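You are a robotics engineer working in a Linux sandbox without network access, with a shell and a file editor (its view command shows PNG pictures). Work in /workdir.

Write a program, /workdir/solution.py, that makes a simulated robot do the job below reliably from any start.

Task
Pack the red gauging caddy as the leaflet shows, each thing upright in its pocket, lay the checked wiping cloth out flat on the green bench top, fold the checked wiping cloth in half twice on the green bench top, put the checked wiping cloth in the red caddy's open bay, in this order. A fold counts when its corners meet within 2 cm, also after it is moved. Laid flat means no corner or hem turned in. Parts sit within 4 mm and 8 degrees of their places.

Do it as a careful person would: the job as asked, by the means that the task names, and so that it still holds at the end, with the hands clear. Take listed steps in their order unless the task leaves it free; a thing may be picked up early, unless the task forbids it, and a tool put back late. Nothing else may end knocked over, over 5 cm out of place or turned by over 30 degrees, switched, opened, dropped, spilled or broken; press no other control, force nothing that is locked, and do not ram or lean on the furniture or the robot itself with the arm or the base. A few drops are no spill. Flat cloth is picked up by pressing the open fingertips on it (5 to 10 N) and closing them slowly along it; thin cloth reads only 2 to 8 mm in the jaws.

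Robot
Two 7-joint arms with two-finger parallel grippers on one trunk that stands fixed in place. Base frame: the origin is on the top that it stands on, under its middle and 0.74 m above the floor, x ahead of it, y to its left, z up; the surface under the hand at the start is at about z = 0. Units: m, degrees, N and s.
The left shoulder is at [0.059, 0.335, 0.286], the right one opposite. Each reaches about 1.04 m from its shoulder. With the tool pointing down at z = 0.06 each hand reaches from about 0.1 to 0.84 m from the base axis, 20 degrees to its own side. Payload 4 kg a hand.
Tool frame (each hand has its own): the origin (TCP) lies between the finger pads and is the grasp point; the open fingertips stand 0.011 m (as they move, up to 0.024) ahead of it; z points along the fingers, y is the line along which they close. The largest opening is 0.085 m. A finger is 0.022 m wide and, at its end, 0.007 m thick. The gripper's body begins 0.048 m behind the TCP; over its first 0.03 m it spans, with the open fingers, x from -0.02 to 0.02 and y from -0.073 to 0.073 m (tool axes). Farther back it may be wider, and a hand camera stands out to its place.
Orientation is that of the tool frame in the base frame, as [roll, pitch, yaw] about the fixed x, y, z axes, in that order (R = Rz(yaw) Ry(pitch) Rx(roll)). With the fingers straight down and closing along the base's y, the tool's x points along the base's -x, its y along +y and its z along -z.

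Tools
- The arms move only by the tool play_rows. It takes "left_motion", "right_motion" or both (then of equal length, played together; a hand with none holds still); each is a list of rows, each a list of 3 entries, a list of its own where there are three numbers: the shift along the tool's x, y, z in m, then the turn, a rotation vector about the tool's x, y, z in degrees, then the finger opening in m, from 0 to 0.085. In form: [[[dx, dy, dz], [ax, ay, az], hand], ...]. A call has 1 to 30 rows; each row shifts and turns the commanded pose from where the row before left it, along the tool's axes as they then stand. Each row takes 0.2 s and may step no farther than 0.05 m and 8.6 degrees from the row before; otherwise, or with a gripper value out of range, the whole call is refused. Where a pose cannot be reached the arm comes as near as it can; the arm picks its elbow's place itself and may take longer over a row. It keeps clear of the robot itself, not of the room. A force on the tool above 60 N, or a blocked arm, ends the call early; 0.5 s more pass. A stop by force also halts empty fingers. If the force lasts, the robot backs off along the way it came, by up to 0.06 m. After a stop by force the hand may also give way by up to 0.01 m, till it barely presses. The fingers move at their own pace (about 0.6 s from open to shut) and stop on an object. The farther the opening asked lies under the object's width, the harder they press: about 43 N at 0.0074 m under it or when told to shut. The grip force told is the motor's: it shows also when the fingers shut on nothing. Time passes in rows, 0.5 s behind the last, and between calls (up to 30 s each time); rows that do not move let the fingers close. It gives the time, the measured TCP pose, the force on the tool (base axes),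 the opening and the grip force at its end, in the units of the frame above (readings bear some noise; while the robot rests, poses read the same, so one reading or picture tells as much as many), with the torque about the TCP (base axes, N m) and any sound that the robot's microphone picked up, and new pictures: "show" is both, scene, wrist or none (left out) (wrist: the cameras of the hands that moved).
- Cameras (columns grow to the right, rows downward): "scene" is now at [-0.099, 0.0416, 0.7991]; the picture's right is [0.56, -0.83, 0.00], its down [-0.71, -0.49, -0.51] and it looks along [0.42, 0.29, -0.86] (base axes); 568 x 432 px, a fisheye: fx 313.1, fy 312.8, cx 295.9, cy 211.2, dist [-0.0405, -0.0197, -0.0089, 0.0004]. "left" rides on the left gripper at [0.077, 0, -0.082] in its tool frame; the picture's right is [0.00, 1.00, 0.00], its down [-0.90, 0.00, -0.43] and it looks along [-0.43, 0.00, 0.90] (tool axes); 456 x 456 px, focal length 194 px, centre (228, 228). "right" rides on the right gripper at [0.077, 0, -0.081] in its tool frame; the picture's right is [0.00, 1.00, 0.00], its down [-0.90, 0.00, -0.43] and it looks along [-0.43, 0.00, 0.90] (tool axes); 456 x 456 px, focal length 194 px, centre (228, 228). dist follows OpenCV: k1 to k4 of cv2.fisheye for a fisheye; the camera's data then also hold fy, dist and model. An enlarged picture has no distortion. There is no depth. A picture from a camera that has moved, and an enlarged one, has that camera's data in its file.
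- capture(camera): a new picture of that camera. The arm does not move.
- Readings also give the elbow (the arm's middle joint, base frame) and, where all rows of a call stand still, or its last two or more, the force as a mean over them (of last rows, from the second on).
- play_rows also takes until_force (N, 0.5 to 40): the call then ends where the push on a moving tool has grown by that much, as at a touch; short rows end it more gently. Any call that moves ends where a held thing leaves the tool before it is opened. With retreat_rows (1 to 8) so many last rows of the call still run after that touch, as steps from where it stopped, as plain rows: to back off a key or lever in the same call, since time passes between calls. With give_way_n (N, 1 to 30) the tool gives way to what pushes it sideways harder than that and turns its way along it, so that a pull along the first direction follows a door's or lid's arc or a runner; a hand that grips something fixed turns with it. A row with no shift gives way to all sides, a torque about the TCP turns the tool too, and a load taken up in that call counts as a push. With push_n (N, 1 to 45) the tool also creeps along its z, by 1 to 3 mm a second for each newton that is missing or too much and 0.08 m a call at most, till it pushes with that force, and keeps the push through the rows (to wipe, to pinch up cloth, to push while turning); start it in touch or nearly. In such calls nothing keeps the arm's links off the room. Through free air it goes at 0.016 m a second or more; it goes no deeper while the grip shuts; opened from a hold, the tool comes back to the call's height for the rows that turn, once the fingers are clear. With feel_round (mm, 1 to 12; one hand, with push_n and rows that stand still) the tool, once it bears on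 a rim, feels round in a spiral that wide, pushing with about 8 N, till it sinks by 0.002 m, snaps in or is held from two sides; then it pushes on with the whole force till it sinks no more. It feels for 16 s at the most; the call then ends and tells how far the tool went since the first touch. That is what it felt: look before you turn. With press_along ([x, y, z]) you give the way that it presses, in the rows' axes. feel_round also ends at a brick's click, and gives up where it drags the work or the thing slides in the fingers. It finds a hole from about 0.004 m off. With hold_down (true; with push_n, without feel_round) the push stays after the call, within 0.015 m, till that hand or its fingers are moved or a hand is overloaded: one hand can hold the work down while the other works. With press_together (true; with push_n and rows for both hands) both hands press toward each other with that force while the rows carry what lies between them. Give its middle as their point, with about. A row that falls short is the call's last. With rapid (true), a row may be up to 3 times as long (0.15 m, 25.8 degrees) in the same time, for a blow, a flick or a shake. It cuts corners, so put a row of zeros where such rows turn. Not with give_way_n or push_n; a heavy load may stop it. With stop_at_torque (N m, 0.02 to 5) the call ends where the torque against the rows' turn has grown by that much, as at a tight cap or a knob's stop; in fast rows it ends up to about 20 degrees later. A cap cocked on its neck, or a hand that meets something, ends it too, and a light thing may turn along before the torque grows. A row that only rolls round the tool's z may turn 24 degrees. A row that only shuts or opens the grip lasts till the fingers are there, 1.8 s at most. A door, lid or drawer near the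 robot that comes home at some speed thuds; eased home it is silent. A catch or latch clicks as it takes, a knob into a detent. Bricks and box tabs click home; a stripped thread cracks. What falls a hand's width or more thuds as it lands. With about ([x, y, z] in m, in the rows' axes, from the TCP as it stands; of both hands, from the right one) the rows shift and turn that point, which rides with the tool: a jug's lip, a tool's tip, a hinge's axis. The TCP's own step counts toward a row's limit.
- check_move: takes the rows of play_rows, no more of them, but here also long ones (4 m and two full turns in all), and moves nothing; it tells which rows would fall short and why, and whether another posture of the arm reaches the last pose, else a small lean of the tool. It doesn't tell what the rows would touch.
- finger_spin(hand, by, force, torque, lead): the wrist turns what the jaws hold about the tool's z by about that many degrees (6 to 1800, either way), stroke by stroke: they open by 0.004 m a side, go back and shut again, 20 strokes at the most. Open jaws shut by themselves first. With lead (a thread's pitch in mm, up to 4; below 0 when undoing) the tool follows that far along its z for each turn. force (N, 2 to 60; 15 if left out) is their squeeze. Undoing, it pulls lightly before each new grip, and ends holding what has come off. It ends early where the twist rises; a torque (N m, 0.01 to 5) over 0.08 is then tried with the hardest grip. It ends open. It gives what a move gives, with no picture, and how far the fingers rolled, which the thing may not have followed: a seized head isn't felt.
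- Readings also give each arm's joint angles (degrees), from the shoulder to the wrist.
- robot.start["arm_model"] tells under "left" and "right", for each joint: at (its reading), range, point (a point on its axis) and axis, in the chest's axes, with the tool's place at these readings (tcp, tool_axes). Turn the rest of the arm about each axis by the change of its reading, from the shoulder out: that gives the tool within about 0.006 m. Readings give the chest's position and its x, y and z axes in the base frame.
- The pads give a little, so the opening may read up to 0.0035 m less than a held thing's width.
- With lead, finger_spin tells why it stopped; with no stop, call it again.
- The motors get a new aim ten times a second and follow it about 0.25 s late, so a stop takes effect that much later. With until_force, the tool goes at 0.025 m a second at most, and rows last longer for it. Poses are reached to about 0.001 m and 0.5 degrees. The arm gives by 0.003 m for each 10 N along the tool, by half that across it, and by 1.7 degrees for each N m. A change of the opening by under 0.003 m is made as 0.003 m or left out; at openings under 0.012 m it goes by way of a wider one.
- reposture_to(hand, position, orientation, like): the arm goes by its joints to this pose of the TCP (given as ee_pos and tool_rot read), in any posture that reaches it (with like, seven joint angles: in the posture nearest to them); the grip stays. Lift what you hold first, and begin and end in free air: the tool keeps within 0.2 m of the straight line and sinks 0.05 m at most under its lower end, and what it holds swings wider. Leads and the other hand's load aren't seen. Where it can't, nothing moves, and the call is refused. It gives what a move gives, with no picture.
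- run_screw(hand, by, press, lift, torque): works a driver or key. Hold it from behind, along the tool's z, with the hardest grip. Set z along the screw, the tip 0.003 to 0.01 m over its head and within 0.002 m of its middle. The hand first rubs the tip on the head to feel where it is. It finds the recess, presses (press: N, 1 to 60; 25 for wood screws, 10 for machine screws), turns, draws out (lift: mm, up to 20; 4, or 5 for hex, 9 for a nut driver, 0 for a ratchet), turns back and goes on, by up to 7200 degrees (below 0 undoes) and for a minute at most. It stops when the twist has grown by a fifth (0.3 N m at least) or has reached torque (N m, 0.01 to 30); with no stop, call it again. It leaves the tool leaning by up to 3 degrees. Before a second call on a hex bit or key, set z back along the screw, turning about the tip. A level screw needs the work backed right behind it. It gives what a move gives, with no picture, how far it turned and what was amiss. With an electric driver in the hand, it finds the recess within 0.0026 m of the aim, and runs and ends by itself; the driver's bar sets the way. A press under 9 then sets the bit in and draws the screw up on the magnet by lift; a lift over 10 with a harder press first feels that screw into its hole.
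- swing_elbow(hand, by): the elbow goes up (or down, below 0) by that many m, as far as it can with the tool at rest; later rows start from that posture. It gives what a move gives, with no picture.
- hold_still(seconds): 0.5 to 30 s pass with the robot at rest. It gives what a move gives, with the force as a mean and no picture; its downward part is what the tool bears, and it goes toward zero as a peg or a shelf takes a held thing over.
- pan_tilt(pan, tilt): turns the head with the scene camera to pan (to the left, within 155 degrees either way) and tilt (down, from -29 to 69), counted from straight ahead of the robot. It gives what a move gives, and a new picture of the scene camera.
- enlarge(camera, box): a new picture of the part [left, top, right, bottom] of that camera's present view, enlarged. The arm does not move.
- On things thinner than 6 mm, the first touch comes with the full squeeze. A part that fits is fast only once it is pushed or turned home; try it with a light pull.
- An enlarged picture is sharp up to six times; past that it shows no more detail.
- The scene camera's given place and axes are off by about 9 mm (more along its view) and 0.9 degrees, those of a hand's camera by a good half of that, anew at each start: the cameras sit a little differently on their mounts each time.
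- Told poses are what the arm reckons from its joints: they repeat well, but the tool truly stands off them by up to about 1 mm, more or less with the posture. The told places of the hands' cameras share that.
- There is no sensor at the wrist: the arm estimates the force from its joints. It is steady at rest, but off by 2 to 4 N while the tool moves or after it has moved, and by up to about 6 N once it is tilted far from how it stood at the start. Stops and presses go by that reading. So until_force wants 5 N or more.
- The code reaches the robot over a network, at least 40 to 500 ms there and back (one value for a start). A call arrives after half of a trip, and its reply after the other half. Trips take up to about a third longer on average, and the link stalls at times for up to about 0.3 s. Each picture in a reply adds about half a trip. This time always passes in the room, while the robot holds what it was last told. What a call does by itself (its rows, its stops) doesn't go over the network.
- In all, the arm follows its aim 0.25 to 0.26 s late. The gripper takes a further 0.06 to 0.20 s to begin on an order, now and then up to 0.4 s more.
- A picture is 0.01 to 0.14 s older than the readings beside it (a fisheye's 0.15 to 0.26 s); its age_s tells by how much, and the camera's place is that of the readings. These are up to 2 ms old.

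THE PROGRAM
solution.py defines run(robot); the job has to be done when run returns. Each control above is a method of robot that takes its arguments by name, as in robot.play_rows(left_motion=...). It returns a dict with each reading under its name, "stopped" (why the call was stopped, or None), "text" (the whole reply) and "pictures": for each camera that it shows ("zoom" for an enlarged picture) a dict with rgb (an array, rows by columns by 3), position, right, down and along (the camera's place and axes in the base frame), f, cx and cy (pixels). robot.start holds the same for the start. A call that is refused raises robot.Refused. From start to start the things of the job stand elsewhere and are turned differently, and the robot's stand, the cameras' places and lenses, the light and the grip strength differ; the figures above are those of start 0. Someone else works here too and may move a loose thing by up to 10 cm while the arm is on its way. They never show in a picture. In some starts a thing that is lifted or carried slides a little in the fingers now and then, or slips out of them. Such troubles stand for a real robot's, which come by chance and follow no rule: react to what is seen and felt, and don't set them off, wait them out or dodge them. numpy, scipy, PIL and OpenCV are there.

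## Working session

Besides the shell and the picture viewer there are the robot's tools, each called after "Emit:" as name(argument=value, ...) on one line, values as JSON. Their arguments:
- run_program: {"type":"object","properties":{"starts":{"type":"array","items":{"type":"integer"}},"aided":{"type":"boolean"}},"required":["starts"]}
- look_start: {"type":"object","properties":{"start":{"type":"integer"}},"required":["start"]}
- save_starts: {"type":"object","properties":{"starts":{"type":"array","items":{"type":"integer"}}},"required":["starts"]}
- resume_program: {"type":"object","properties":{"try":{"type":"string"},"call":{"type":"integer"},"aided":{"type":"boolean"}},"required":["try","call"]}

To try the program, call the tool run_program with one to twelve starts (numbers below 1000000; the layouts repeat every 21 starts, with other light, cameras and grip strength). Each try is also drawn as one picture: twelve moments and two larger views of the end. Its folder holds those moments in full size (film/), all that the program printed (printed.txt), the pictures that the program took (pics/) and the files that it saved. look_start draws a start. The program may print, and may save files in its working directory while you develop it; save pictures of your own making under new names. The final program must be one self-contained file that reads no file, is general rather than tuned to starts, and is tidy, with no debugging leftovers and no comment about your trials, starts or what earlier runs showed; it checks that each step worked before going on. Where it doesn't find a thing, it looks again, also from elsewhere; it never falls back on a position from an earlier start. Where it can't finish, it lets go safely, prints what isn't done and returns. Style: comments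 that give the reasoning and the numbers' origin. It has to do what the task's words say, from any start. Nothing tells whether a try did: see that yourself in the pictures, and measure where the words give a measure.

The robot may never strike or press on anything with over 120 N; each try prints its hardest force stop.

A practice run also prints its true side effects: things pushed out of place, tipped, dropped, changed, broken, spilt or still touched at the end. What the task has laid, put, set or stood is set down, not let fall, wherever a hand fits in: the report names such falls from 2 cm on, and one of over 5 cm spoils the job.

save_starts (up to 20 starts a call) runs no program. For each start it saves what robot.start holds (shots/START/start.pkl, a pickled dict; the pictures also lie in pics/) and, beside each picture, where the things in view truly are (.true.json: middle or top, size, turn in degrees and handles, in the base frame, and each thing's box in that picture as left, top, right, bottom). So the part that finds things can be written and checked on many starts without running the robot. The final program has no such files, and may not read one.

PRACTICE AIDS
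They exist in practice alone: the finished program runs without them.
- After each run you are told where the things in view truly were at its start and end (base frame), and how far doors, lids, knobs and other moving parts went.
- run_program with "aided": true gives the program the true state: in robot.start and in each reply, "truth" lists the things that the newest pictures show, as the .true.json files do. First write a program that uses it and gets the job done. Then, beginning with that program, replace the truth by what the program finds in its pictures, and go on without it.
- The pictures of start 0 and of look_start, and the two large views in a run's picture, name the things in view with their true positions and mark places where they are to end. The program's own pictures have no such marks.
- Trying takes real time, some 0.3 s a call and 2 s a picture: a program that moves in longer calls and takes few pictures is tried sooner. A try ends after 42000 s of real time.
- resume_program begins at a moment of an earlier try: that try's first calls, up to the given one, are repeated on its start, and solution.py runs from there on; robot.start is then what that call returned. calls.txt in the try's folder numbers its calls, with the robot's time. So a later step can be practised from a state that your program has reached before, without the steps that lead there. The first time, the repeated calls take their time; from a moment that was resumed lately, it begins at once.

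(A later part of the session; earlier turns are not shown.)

Emit:
resume_program(try="060_start193", call=258, aided=true)

```text
start 193: the program ran to its end; ended at 569 s after 55 calls; force stops 0; side effects: none; picture: runs/061_start193/film.png
truly, at the start (base frame, m): dip bottle middle [0.115, 0.092, 0.048], turned 76.0 degrees; dip bottle middle [0.188, 0.162, 0.048], turned 27.0 degrees; dip tape middle [-0.004, 0.152, 0.032], turned -93.0 degrees; water paste tub middle [0.192, -0.087, 0.026], turned 45.0 degrees; fuel paste tub middle [0.182, 0.045, 0.029], turned -81.0 degrees; dip weight middle [0.28, 0.075, 0.044], turned 96.0 degrees; safety torch middle [0.114, 0.245, 0.048], turned 115.0 degrees; cased thermometer middle [0.117, -0.018, 0.072], turned -135.0 degrees; checked wiping cloth middle [0.536, 0.587, 0.004], its own corners [[0.488, 0.621, 0.002], [0.333, 0.5, 0.014], [0.628, 0.589, 0.002], [0.737, 0.661, 0.001]], 70% lying open; green bench top top [0.403, 0.304, 0.0], turned -135.0 degrees; red caddy's open bay top [0.218, 0.425, 0.004], turned -135.0 degrees; leaflet middle [0.548, 0.133, 0.133], turned -139.0 degrees; gauging caddy middle [0.269, 0.375, 0.019], turned -135.0 degrees
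truly, at the end (base frame, m): dip bottle middle [0.412, 0.328, 0.056], turned 151.0 degrees; dip bottle middle [0.367, 0.284, 0.056], turned 102.0 degrees; dip tape middle [0.309, 0.232, 0.04], turned 45.0 degrees; water paste tub middle [0.361, 0.381, 0.034], turned 120.0 degrees; fuel paste tub middle [0.324, 0.346, 0.037], turned 54.0 degrees; dip weight middle [0.288, 0.317, 0.052], turned 171.0 degrees; safety torch middle [0.261, 0.284, 0.056], turned -169.0 degrees; cased thermometer middle [0.316, 0.284, 0.076], turned -60.0 degrees; checked wiping cloth middle [0.469, 0.564, 0.005], its own corners [[0.567, 0.566, 0.011], [0.564, 0.539, 0.001], [0.587, 0.573, 0.004], [0.579, 0.549, 0.001]], 29% lying open; red caddy's open bay top [0.218, 0.425, 0.004], turned -135.0 degrees; gauging caddy middle [0.269, 0.375, 0.019], turned -135.0 degrees
```

```bash
cd /workdir; cut -c1-170 runs/061_start193/log.txt; ls runs/061_start193 | grep Z.png | tr '\n' ' '
```

```text
451.6 see #3 area 0.53 mid 768,76,0 edge 289.2 byaw 45.0 edge err 0.2
451.6   CL seen PAIRS 2-1 12,-39 3-0 -11,11 len 304 939,44,1 626,-8,1 648,-44,7 926,52,5 open 0.54 top 0.029
451.6 == place_strip
451.6   rect 770,76,0 yaw 12.2 true in rect 159,-68 -158,-53 -145,-92 147,-57
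458.5    #6 left  490.5,598.1,13.0 w 85.3 F [ 0.2 -0.4  2.9] stopped in row 1 (left hand): the force on the tool changed by as much
461.9   slide 770,76,0 [('799,20,0', -2)]
465.4 see #11 area 0.52 mid 798,22,0 edge 289.2 byaw 45.0 edge err 0.2
465.4   CL seen PAIRS 2-1 12,-40 3-0 -11,10 len 305 969,-14,1 654,-57,1 674,-94,7 956,-7,5 open 0.53 top 0.029
465.4   rect 800,23,0 yaw 10.4 true in rect 159,-67 -158,-52 -146,-92 148,-58
473.8    #15 left  563.4,741.6,26.6 w 37.5 F [ 1.2 -0.6  1.8] stopped in row 1 (left hand): the force on the tool changed by as much
480.6   pinch left 929,127,0 w 4.1
480.6   CL pinched left #18 tip 932,127,5 PAIRS 2-1 15,-40 3-0 -14,11 len 302 974,2,1 661,-59,1 687,-93,7 957,9,4 open 0.53 top 0.031
480.6   hem left sides None pinch - true middle -7.8,141.7 hem len 15 [-36.  52.   2.  82.   8.  28. -25.]
491.9    #22 right  397.6,501.5,26.5 w 38.1 F [-1.1 -0.8  2.5] stopped in row 1 (right hand): the force on the tool changed by as muc
494.3   pinch right 651,76,0 w 1.9
494.3   CL pinched right #28 tip 652,76,9 PAIRS 2-1 14,-40 3-0 -13,12 len 304 969,-1,1 653,-44,1 675,-80,7 954,8,5 open 0.51 top 0.028
494.3   hem right sides None pinch - true middle 5.2,153.6 hem len 43 [ 73.  77.   8.  36.   8.  29. -25.]
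499.7   CL both PAIRS 2-1 11,-21 3-0 1,-25 len 310 955,-9,16 645,-66,31 660,-86,1 960,-34,25 open 0.12 top 0.169
499.7    SHORT2 right -1.4,0.1,-3.2 [ 60.  58.  -0.  53.   8.  26. -11.] None
505.2   CL both PAIRS 2-1 10,-41 3-0 4,10 len 311 948,23,1 636,-21,1 654,-59,7 950,33,24 open 0.53 top 0.032
505.2    NEAR right caddy 10
506.8   CL both PAIRS 2-1 11,-41 3-0 5,7 len 311 948,23,1 636,-21,1 655,-58,7 951,30,23 open 0.55 top 0.023
511.2   CL both PAIRS 2-1 11,-41 3-0 5,7 len 311 948,23,1 636,-21,1 655,-58,7 951,30,23 open 0.55 top 0.023
515.5   CL both PAIRS 2-1 10,-41 3-0 5,8 len 312 948,22,1 636,-21,1 654,-59,7 951,30,23 open 0.55 top 0.023
524.7 see #37 area 0.54 mid 781,59,0 edge 289.2 byaw 45.0 edge err 0.2
524.7   CL seen PAIRS 2-1 10,-41 3-0 5,8 len 312 948,22,1 636,-21,1 654,-59,7 951,30,23 open 0.55 top 0.023
524.7   rect 786,58,0 yaw 13.2 true in rect 150,-72 -164,-42 -155,-83 155,-64
524.7   wavy False
524.7   rect 786,58,0 yaw 13.2 true in rect 150,-72 -164,-42 -155,-83 155,-64
524.7   fills False 1.9,0.3,0.7,11.2 beyond 13.9
524.7 == fold_again
524.7   rect 786,58,0 yaw 13.2 true in rect 150,-72 -164,-42 -155,-83 155,-64
531.7    #40 left  515.3,595.9,12.9 w 85.3 F [1.1 1.1 0.5] stopped in row 1 (left hand): the force on the tool changed by as much
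538.0   slide 786,58,0 [('760,99,0', 77), ('735,149,0', 77)]
540.5 see #45 area 0.51 mid 733,135,0 edge 289.2 byaw 45.0 edge err 0.2
540.5   CL seen PAIRS 2-1 10,-39 3-0 5,8 len 309 809,296,1 781,-16,1 820,-6,7 801,301,23 open 0.55 top 0.023
540.5   rect 731,147,0 yaw 87.2 true in rect 152,-70 -160,-57 -148,-97 157,-62
551.7   overhang 766,290,2 w 2.4 True F [-1.8  0.2  4.1] tip 766,290,3
551.7   CL gripped PAIRS 2-1 11,-39 3-0 1,6 len 307 810,296,1 781,-16,1 820,-6,7 803,297,25 open 0.55 top 0.025
568.4 see #55 area 0.28 mid 733,67,0 edge 289.2 byaw 45.0 edge err 0.2
568.4   CL seen SPREAD 41 (01 29 02 22 03 23 12 41 13 18 23 25) 801,-1,11 780,-18,1 820,-10,4 798,-21,1 open 0.29 top 0.021
568.4   rect 728,67,0 yaw 86.0 true in rect -62,-78 -80,-58 -70,-98 -83,-76
568.4   fills False 2.0,0.7,6.1,4.0 beyond 15.1
568.4 Traceback (most recent call last):
  File "solution.py", line 2702, in run
    view, yaw = w.fold_again(view, yaw); snap(view, 'F2'); w.stow(view, yaw); w.is_stowed()
                ~~~~~~~~~~~~^^^^^^^^^^^
  File "solution.py", line 2577, in g
    r = f(*a, **k); post(r, *a, **k); return r
  File "solution.py", line 2383, in fold_again
    raise GiveUp("the cloth's second fold is not neat")
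<run_path>.GiveUp: the cloth's second fold is not neat

p003_leftZ.png p011_leftZ.png p018_leftZ.png p025_rightZ.png p026_rightZ.png p027_rightZ.png p028_rightZ.png p037_leftZ.png p045_leftZ.png p055_leftZ.png 
```

```bash
cd /workdir; wc -l src/*.py; cat mk2.py
```

```text
   337 src/p0.py
   164 src/p1.py
   394 src/p2.py
   881 src/p3.py
   186 src/p4.py
   190 src/p5.py
   280 src/p6.py
    50 src/p9.py
  2482 total
# mk2.py [exp.py] -> solution.py = src/p*.py (+ dev.py + exp)
import sys,glob
s=''.join(open(f).read() for f in sorted(glob.glob('/workdir/src/p*.py')))
if len(sys.argv)>1: s+=open('/workdir/dev.py').read()+''.join(open(f).read() for f in sys.argv[1:])
open('/workdir/solution.py','w').write(s); compile(s,'solution.py','exec')
```

```bash
cd /workdir; cat src/p6*.py
```

```text
# ---------------------------------------------------------------- folding and stowing

# The first fold: the pinches' way as pairs of how far they are across the bench
# and how high. The cloth hangs free from 0.155 on.
HANGING = ((-0.01, 0.04), (-0.06, 0.11), (-0.11, 0.155), (-0.135, 0.155))
# Laying it down, with a third figure for how far the hands have rolled over with it.
LAYING = ((-0.135, 0.143), (-0.085, 0.133), (-0.04, 0.11, 0.4), (0, 0.07, 0.8), (0.028, 0.033, 1), (0.04, 0.016, 1))
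LEAVING = ((0.052, 0.036, 0.8), (0.04, 0.05))
# The pinched ridge stays standing; a pass of the open fingers lays it over.
BRUSHING = ((0.028, 0.009), (0.08, 0.009), (0.08, 0.06))
ROLL = {"left": 35, "right": 18}
# The pinches lie this far inside their hems, and a little to the upper half's side.
HEM_INSET, MID_SHIFT = {"left": 0.0125, "right": 0.021}, -0.002
# Where the right hand just reaches the near hem: beyond the caddy, inside the bench's edge.
HEM_SPOT = (0.073, 0.216)
# The second fold: the share of the way, the height, the tool's pitch, twist and roll, and a
# shift toward the first crease. Pitch and twist make the gripped edge's long free end flop
# forward. The shift lands that end outside the crease, so it cannot tuck under, and the roll
# keeps the hems in the air until the shift is taken back.
PAGE_TURN = ((0.02, 0.016, 45, 2, 0, 0), (0.07, 0.03, 85, 15, 0, 0), (0.165, 0.045, 115, 25, 0, 0),
             (0.29, 0.075, 135, 25, 0, 0), (0.395, 0.105, 140, 25, 0, 0), (0.51, 0.122, 135, 25, 0, 0),
             (0.64, 0.12, 125, 12, 0, 0.011), (0.775, 0.1, 120, 0, 5, 0.032), (0.875, 0.075, 120, -4, 20, 0.04),
             (0.95, 0.05, 120, 0, 20, 0.019), (0.985, 0.03, 120, 0, 10, 0.003), (1, 0.018, 120, 0, 0, 0))
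# Lifting the packet off the bench by an edge: its way inward, its height, and the tool's pitch.
HANG_RISE = ((0.002, 0.018, 45), (0.01, 0.038, 80), (0.028, 0.06, 90), (0.055, 0.087, 90), (0.09, 0.112, 90),
             (0.115, 0.16, 90), (0.1, 0.22, 90))
# Into the bay: how far the fingertips are toward its outer wall from its middle, and how high.
STOWING = ((0.174, 0.22), (0.164, 0.185), (0.104, 0.165), (0.046, 0.125), (-0.004, 0.07), (-0.048, 0.016))
PAGE_GRIP, STOW_GRIP = 0.05, 0.018
TWO_LAYERS = 0.0019  # the jaws read 0.0015 on one layer and 0.0023 or more on two


class Folder(Spreader):
    """Folds the flat cloth twice and lays it in the bay."""

    def place_sheet(self, view):
        """Slide the flat cloth until the right hand reaches the middle of its near hem.
        The fingers lead by 0.07: a flat cloth that is turned on the spot rucks up."""
        bench, goal = self.room.bench, self.spot_at(*HEM_SPOT)
        for _ in range(7):
            sheet = view.sheet()
            if not view.fills(sheet, SHEET):
                view = self.spread()
                continue
            turn = np.clip(sheet.yaw - bench.yaw, 3, 20) + bench.yaw - sheet.yaw
            shift = goal + towards(sheet.yaw + turn) * SIDE / 2 - sheet.at
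            if abs(shift @ bench.u) < 0.008 and abs(shift @ bench.v) < 0.014 and abs(turn) < 5:
                return view, sheet
            lead = unit(shift) * 0.07
            self.slide(sheet.at + lead, left_of(lead), [(sheet.at + shift + yawed(turn) @ lead, 1.6 * turn)])
            view = self.see_cloth(sheet.at + shift)
        raise GiveUp("the cloth could not be laid flat within reach of both hands")

    def place_strip(self, view, yaw):
        """Slide the strip until its crease lies as the flat cloth's middle line did."""
        crease = Place(self.spot_at(*HEM_SPOT), self.room.bench.yaw + 10)
        goal = Place(crease.world([SIDE / 2, -STRIP[1] / 2, 0]), crease.yaw)
        view, strip = self.slide_folded(view, STRIP, yaw, goal)
        return view, Place(strip.world([0, STRIP[1] / 2, 0]), strip.yaw)

    def pinch_hem(self, hand, sheet, sides, rot):
        """Pinch up the middle of the far hem (left hand) or the near one (right), and give
        that place, or None. On a flat cloth the hand's camera finds it by the checks, to 0.001."""
        rig, end = self.rig, 1 if hand == "left" else -1
        middle = Place(sheet.world([end * SIDE / 2, 0, 0.002]), sheet.yaw)
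        checks = patch((-0.004 * end, -0.055 * end), (-CHECK, CHECK), 0, 20)
        for _ in range(2):
            self.travel(hand, fingers_at(middle.at, rot) - rot[:, 2] * 0.12, rot, OPEN)
            if sides is not None:
                close = rig.look_closely(hand, rig.look(hand), middle.world(checks * 1.3))
                better, agreement = match_checks(TopView(close, middle.at, 0.1, 0.0005), middle, checks, sides)
                middle = better if agreement > 0.5 else middle
            point = flat(middle.world([-end * HEM_INSET[hand], MID_SHIFT, 0]))
            if 0.0017 < self.pinch(hand, point, rot, 0.038) < 0.006:
                return point
            self.undo_pinch(hand)
        return None

    def undo_pinch(self, hand):
        """Opening while they press, the fingertips draw the ridge flat again."""
        rot = self.rig.pose(hand)[1]
        self.rig.jaws(hand, np.arange(0.012, 0.05, 0.009), push_n=6, press_along=(rot.T @ -UP).tolist())
        self.rig.move(hand, [(self.rig.pose(hand)[0] + UP * 0.05, None, None)], step=0.015)

    def hem_attitudes(self, yaw, lean):
        """Both hands lean toward the robot, to reach; their cameras are on the far side."""
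        return [attitude(yaw + 180, -towards(yaw) * angle) for angle in (18, lean)]

    def pinch_hems(self, view, creased):
        """Both hands' pinches: their places, and how far the right hand leans. A cloth
        that is creased already, at about that yaw, is taken by the crease's ends."""
        for _ in range(3):
            view, sheet = self.place_sheet(view) if creased is None else self.place_strip(view, creased)
            near = sheet.world([0.016 - SIDE / 2, 0, 0])
            lean = next((angle for angle in range(38, 48) for rot in self.hem_attitudes(sheet.yaw, angle)[1:]
                         if in_reach("right", fingers_at(near, rot), rot)), 48)
            left_rot, right_rot = self.hem_attitudes(sheet.yaw, lean)
            sides = view.blue_sides(sheet) if creased is None else None
            far = self.pinch_hem("left", sheet, sides, left_rot)
            if far is not None:
                near = self.pinch_hem("right", sheet, sides, right_rot)
                if near is not None:
                    return far, near, lean
                self.undo_pinch("left")
                self.park("right")
            view = self.see_cloth(sheet.at)
        raise GiveUp("the cloth could not be pinched for its first fold")

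    def hang_and_lay(self, far, near, lean):
        """Lift the pinches until the halves hang side by side, and lay them down
        sideways. They then match by their own weight."""
        rig, bench = self.rig, self.room.bench
        span, yaw = length(far - near) - 0.002, bearing(far - near)
        spot, spot_yaw = self.spot_at(0.085, 0.225), bench.yaw + 10

        def go(stations, step, opening, shares=itertools.repeat(1)):
            ways = {hand: [] for hand in HANDS}
            for (across, height, *rolled), share in zip(stations, shares):
                point = near + (spot - near) * share + towards(spot_yaw + 90) * across + UP * height
                heading = yaw + (spot_yaw - yaw) * share
                rots = self.hem_attitudes(heading, lean + (44 - lean) * share + 3 * sum(rolled))
                for hand, rot, out in zip(HANDS, rots, (span, 0)):
                    rot = tilted(towards(heading + 90) * ROLL[hand] * sum(rolled)) @ rot
                    ways[hand].append((fingers_at(point + towards(heading) * out, rot), rot, opening))
            rig.play(rig.rows(ways, step, 8))

        go(HANGING, 0.02, 0.0, shares=(0, 0.5, 1, 1))
        go(LAYING, 0.012, 0.0)
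        go(LAYING[-1:] * 4, 0.02, 0.04)
        go(LEAVING, 0.015, 0.04)
        go(BRUSHING, 0.012, 0.04)
        self.park("right")
        return self.see_cloth(Place(spot, spot_yaw).world([0.14, -0.035, 0])), spot_yaw

    def iron(self, view, yaw):
        """Wipe out a wave in the strip, with the fingertips astride it. It would keep
        the upper layer short, and out of the jaws for the second fold."""
        for lane in (-0.05, 0.05, 0):
            strip = view.folded(STRIP, yaw)
            if not view.is_wavy(strip):
                break
            self.smooth(strip.world([0.07, lane, 0]), towards(strip.yaw), OPEN, first=0.04)
            view = self.see_cloth(strip.at)
        return view

    def fold_once(self, view):
        """The first fold. A pleat in the lower half makes that stick out askew, by 0.01 or
        more; the strip is then hung once more, so that the pleat falls out."""
        yaw = None
        for _ in range(3):
            view, yaw = self.hang_and_lay(*self.pinch_hems(view, yaw))
            view = self.iron(view, yaw)
            if view.fills(view.folded(STRIP, yaw), STRIP, 0.0105):
                return view, yaw
        raise GiveUp("the cloth's first fold is not neat")

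    def slide_folded(self, view, size, yaw, goal):
        """Slide and turn the folded cloth, which lies at about that yaw, to a place. On the
        way to the bench's edge it turns while it is still 0.05 inside."""
        bench = self.room.bench
        for _ in range(5):
            place = view.folded(size, yaw)
            turn, shift = wrap(goal.yaw - place.yaw), goal.at - place.at
            # Every slide shifts the layers a little, so the limits are wide.
            if abs(turn) < 8 and -0.005 < shift @ bench.v < 0.004 and abs(shift @ bench.u) < 0.02:
                return view, place
            legs = [(goal.at, turn)]
            if abs(turn) > 20:
                # The packet swings on by 2 degrees as it goes over the edge.
                turn -= 2 * (size == PACKET)
                legs = [(goal.at - bench.v * 0.05 + bench.u * 0.025 * (size == STRIP), turn), (goal.at, turn)]
            self.slide(place.at, towards(place.yaw), legs)
            view, yaw = self.see_cloth(goal.at), goal.yaw
        raise GiveUp("the folded cloth could not be slid into place")

    def on_edge(self, point, inward):
        """Where the fingertips belong on a line across the bench's edge: so far
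        outside that the lower finger, 0.022 wide, just misses the bench."""
        bench = self.room.bench
        clear = bench.edge + 0.0005 + 0.011 * abs(inward @ bench.u)
        return point + inward * (clear - point @ bench.v) / (inward @ bench.v)

    def grip_overhang(self, point, inward, pitch, opening):
        """Take all layers by their faces where they jut over the bench's edge, with the
        tool nearly level. Gives the tool's heading, or None if it holds one layer or none."""
        rig, heading = self.rig, heading_across(point, inward)
        rot = attitude(heading, inward * (pitch - 90))
        grip = fingers_at(point, rot)
        outside = grip - inward * 0.035
        self.travel("left", outside + UP * 0.1, rot, opening)
        rig.move("left", [(outside + UP * height, rot, None) for height in (0.05, 0, -0.004)])
        rig.move("left", [(grip - UP * 0.004, rot, None)], step=0.02)
        rig.move("left", [(grip - UP * 0.002, rot, 0.04), (grip, rot, 0.02)] + [(grip, rot, 0.0)] * 4)
        if TWO_LAYERS < rig.width("left") < 0.015:
            return heading
        rig.move("left", [(grip, rot, opening)] * 3 + [(outside, rot, None), (outside + UP * 0.1, rot, None)], step=0.02)
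        return None

    def fold_again(self, view, yaw):
        """Slide the strip's far end over the bench's edge, take it there, and turn it
        like a page until its corners lie on those of the other end."""
        rig, bench = self.rig, self.room.bench
        # 0.025 of overhang stands out stiffly; from 0.03 on it droops. The lower
        # layer juts out 0.007 farther than the upper one.
        goal = Place(self.spot_at(0.179, SIDE / 2 - 0.018), bench.yaw + 90)
        for _ in range(3):
            view, strip = self.slide_folded(view, STRIP, yaw, goal)
            inward, spine = -towards(strip.yaw), towards(strip.yaw + 90)
            lying = strip.world([0.005 - SIDE / 2, 0.004 - STRIP[1] / 2 + PAGE_GRIP, 0])
            start = self.on_edge(lying, inward)
            heading = self.grip_overhang(start + UP * 0.002, inward, 15, 0.06)
            if heading is not None:
                break
            view, yaw = self.iron(self.see_cloth(goal.at), goal.yaw), goal.yaw
        else:
            raise GiveUp("the cloth could not be gripped for its second fold")
        # The jaws hold what lies beyond their tips, and that much they stop short.
        end = lying - spine * 0.005 - inward * (SIDE - length(start - lying) + 0.001)
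        way = []
        for share, height, pitch, twist, roll, aside in PAGE_TURN:
            rot = tilted(spine * roll) @ attitude(heading + twist, inward * (pitch - 90))
            way.append((fingers_at(start + (end - start) * share + spine * aside + UP * height, rot), rot, None))
        rig.move("left", way, step=0.015)
        point, rot = rig.pose("left")
        back = point - rot[:, 2] * 0.045
        rig.move("left", [(point, rot, 0.038)] * 3 + [(back, rot, None), (back + UP * 0.04, rot, None)], step=0.015)
        view = self.see_cloth(strip.world([-SIDE / 4, 0, 0]))
        if not view.fills(view.folded(PACKET, strip.yaw), PACKET, 0.015):
            raise GiveUp("the cloth's second fold is not neat")
        return view, strip.yaw

    def stow(self, view, yaw):
        """Take the packet by its four long hems, so that its layers cannot shift, let
        it hang, and draw it in over the bay's outer wall, which keeps it flat."""
        rig, bench, caddy = self.rig, self.room.bench, self.room.caddy
        # The hems are staggered by up to 0.02, and the shortest must be in the jaws too.
        goal = Place(self.spot_at(0.154, PACKET[0] / 2 - 0.028), bench.yaw + 180)
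        for _ in range(3):
            view, packet = self.slide_folded(view, PACKET, yaw, goal)
            inward = towards(packet.yaw + 90)
            start = self.on_edge(packet.world([-STOW_GRIP, 0, 0]), inward)
            heading = self.grip_overhang(start + UP * 0.004, inward, 12, 0.065)
            if heading is not None:
                break
            view, yaw = self.see_cloth(goal.at), goal.yaw
        else:
            raise GiveUp("the folded cloth could not be gripped")
        way = []
        for gone, height, pitch in HANG_RISE:
            rot = attitude(heading, inward * (pitch - 90))
            way.append((fingers_at(start + inward * gone + UP * height, rot), rot, None))
        rig.move("left", way, step=0.015)
        heading += wrap(caddy.yaw + 180 - packet.yaw)
        bay, outward = caddy.world(BAY_MIDDLE), towards(caddy.yaw + 90)
        tips = [bay + bench.u * STOW_GRIP + outward * out + UP * height for out, height in STOWING]
        rots = [attitude(heading, lean_to_reach("left", tip + UP * fingertip(0))) for tip in tips]
        way = [(fingers_at(tip, rot), rot, None) for tip, rot in zip(tips, rots)]
        rig.move("left", [(way[0][0] + bench.u * 0.11 - outward * 0.03, rots[0], None)] + way[:2], step=0.025)
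        rig.move("left", way[2:], step=0.013)
        # As the jaws open the hand gives way, so that the inner finger stays put.
        point, rot = rig.pose("left")
        free = point + UP * 0.003 + outward * 0.016
        rig.move("left", [(point + outward * 0.007, rot, 0.018)] + [(free, rot, 0.036)] * 3
                 + [(free + UP * 0.08, rot, None)], step=0.012)

    def is_stowed(self):
        """Whether cloth covers a packet's worth of the bay's red floor, and none of its rim."""
        rig, caddy = self.rig, self.room.caddy
        bay = caddy.world(BAY_MIDDLE)
        self.travel("left", *self.viewpoint("left", bay, 0.33), OPEN)
        view = TopView(rig.look_closely("left", rig.look("left"), bay + rings((0.15, 0))), bay, 0.2, 0.001, 0.015)
        cloth = view.seen & (view.warm < 0.12) & (view.green > -0.08) & (view.green < 0.065) & (view.light > -0.8)
        # Where red blends into green there is a thin grey line, which is no cloth.
        cloth = view.opened(cloth, 0.008)
        floor = caddy.world(BAY_MIDDLE + patch((-0.095, 0.095), (-0.095, 0.095), 0.015, 40))
        rim = caddy.world(BAY_MIDDLE + np.vstack([patch((-0.1, 0.1), (0.1, 0.1), CADDY_SIZE[2], 20)]
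                                                 + [patch((x, x), (-0.08, 0.1), CADDY_SIZE[2], 20) for x in (-0.1, 0.1)]))
        return view.read(cloth, floor).mean() * 0.19 ** 2 > 0.8 * (SIDE / 2) ** 2 and view.read(cloth, rim).mean() < 0.2
```

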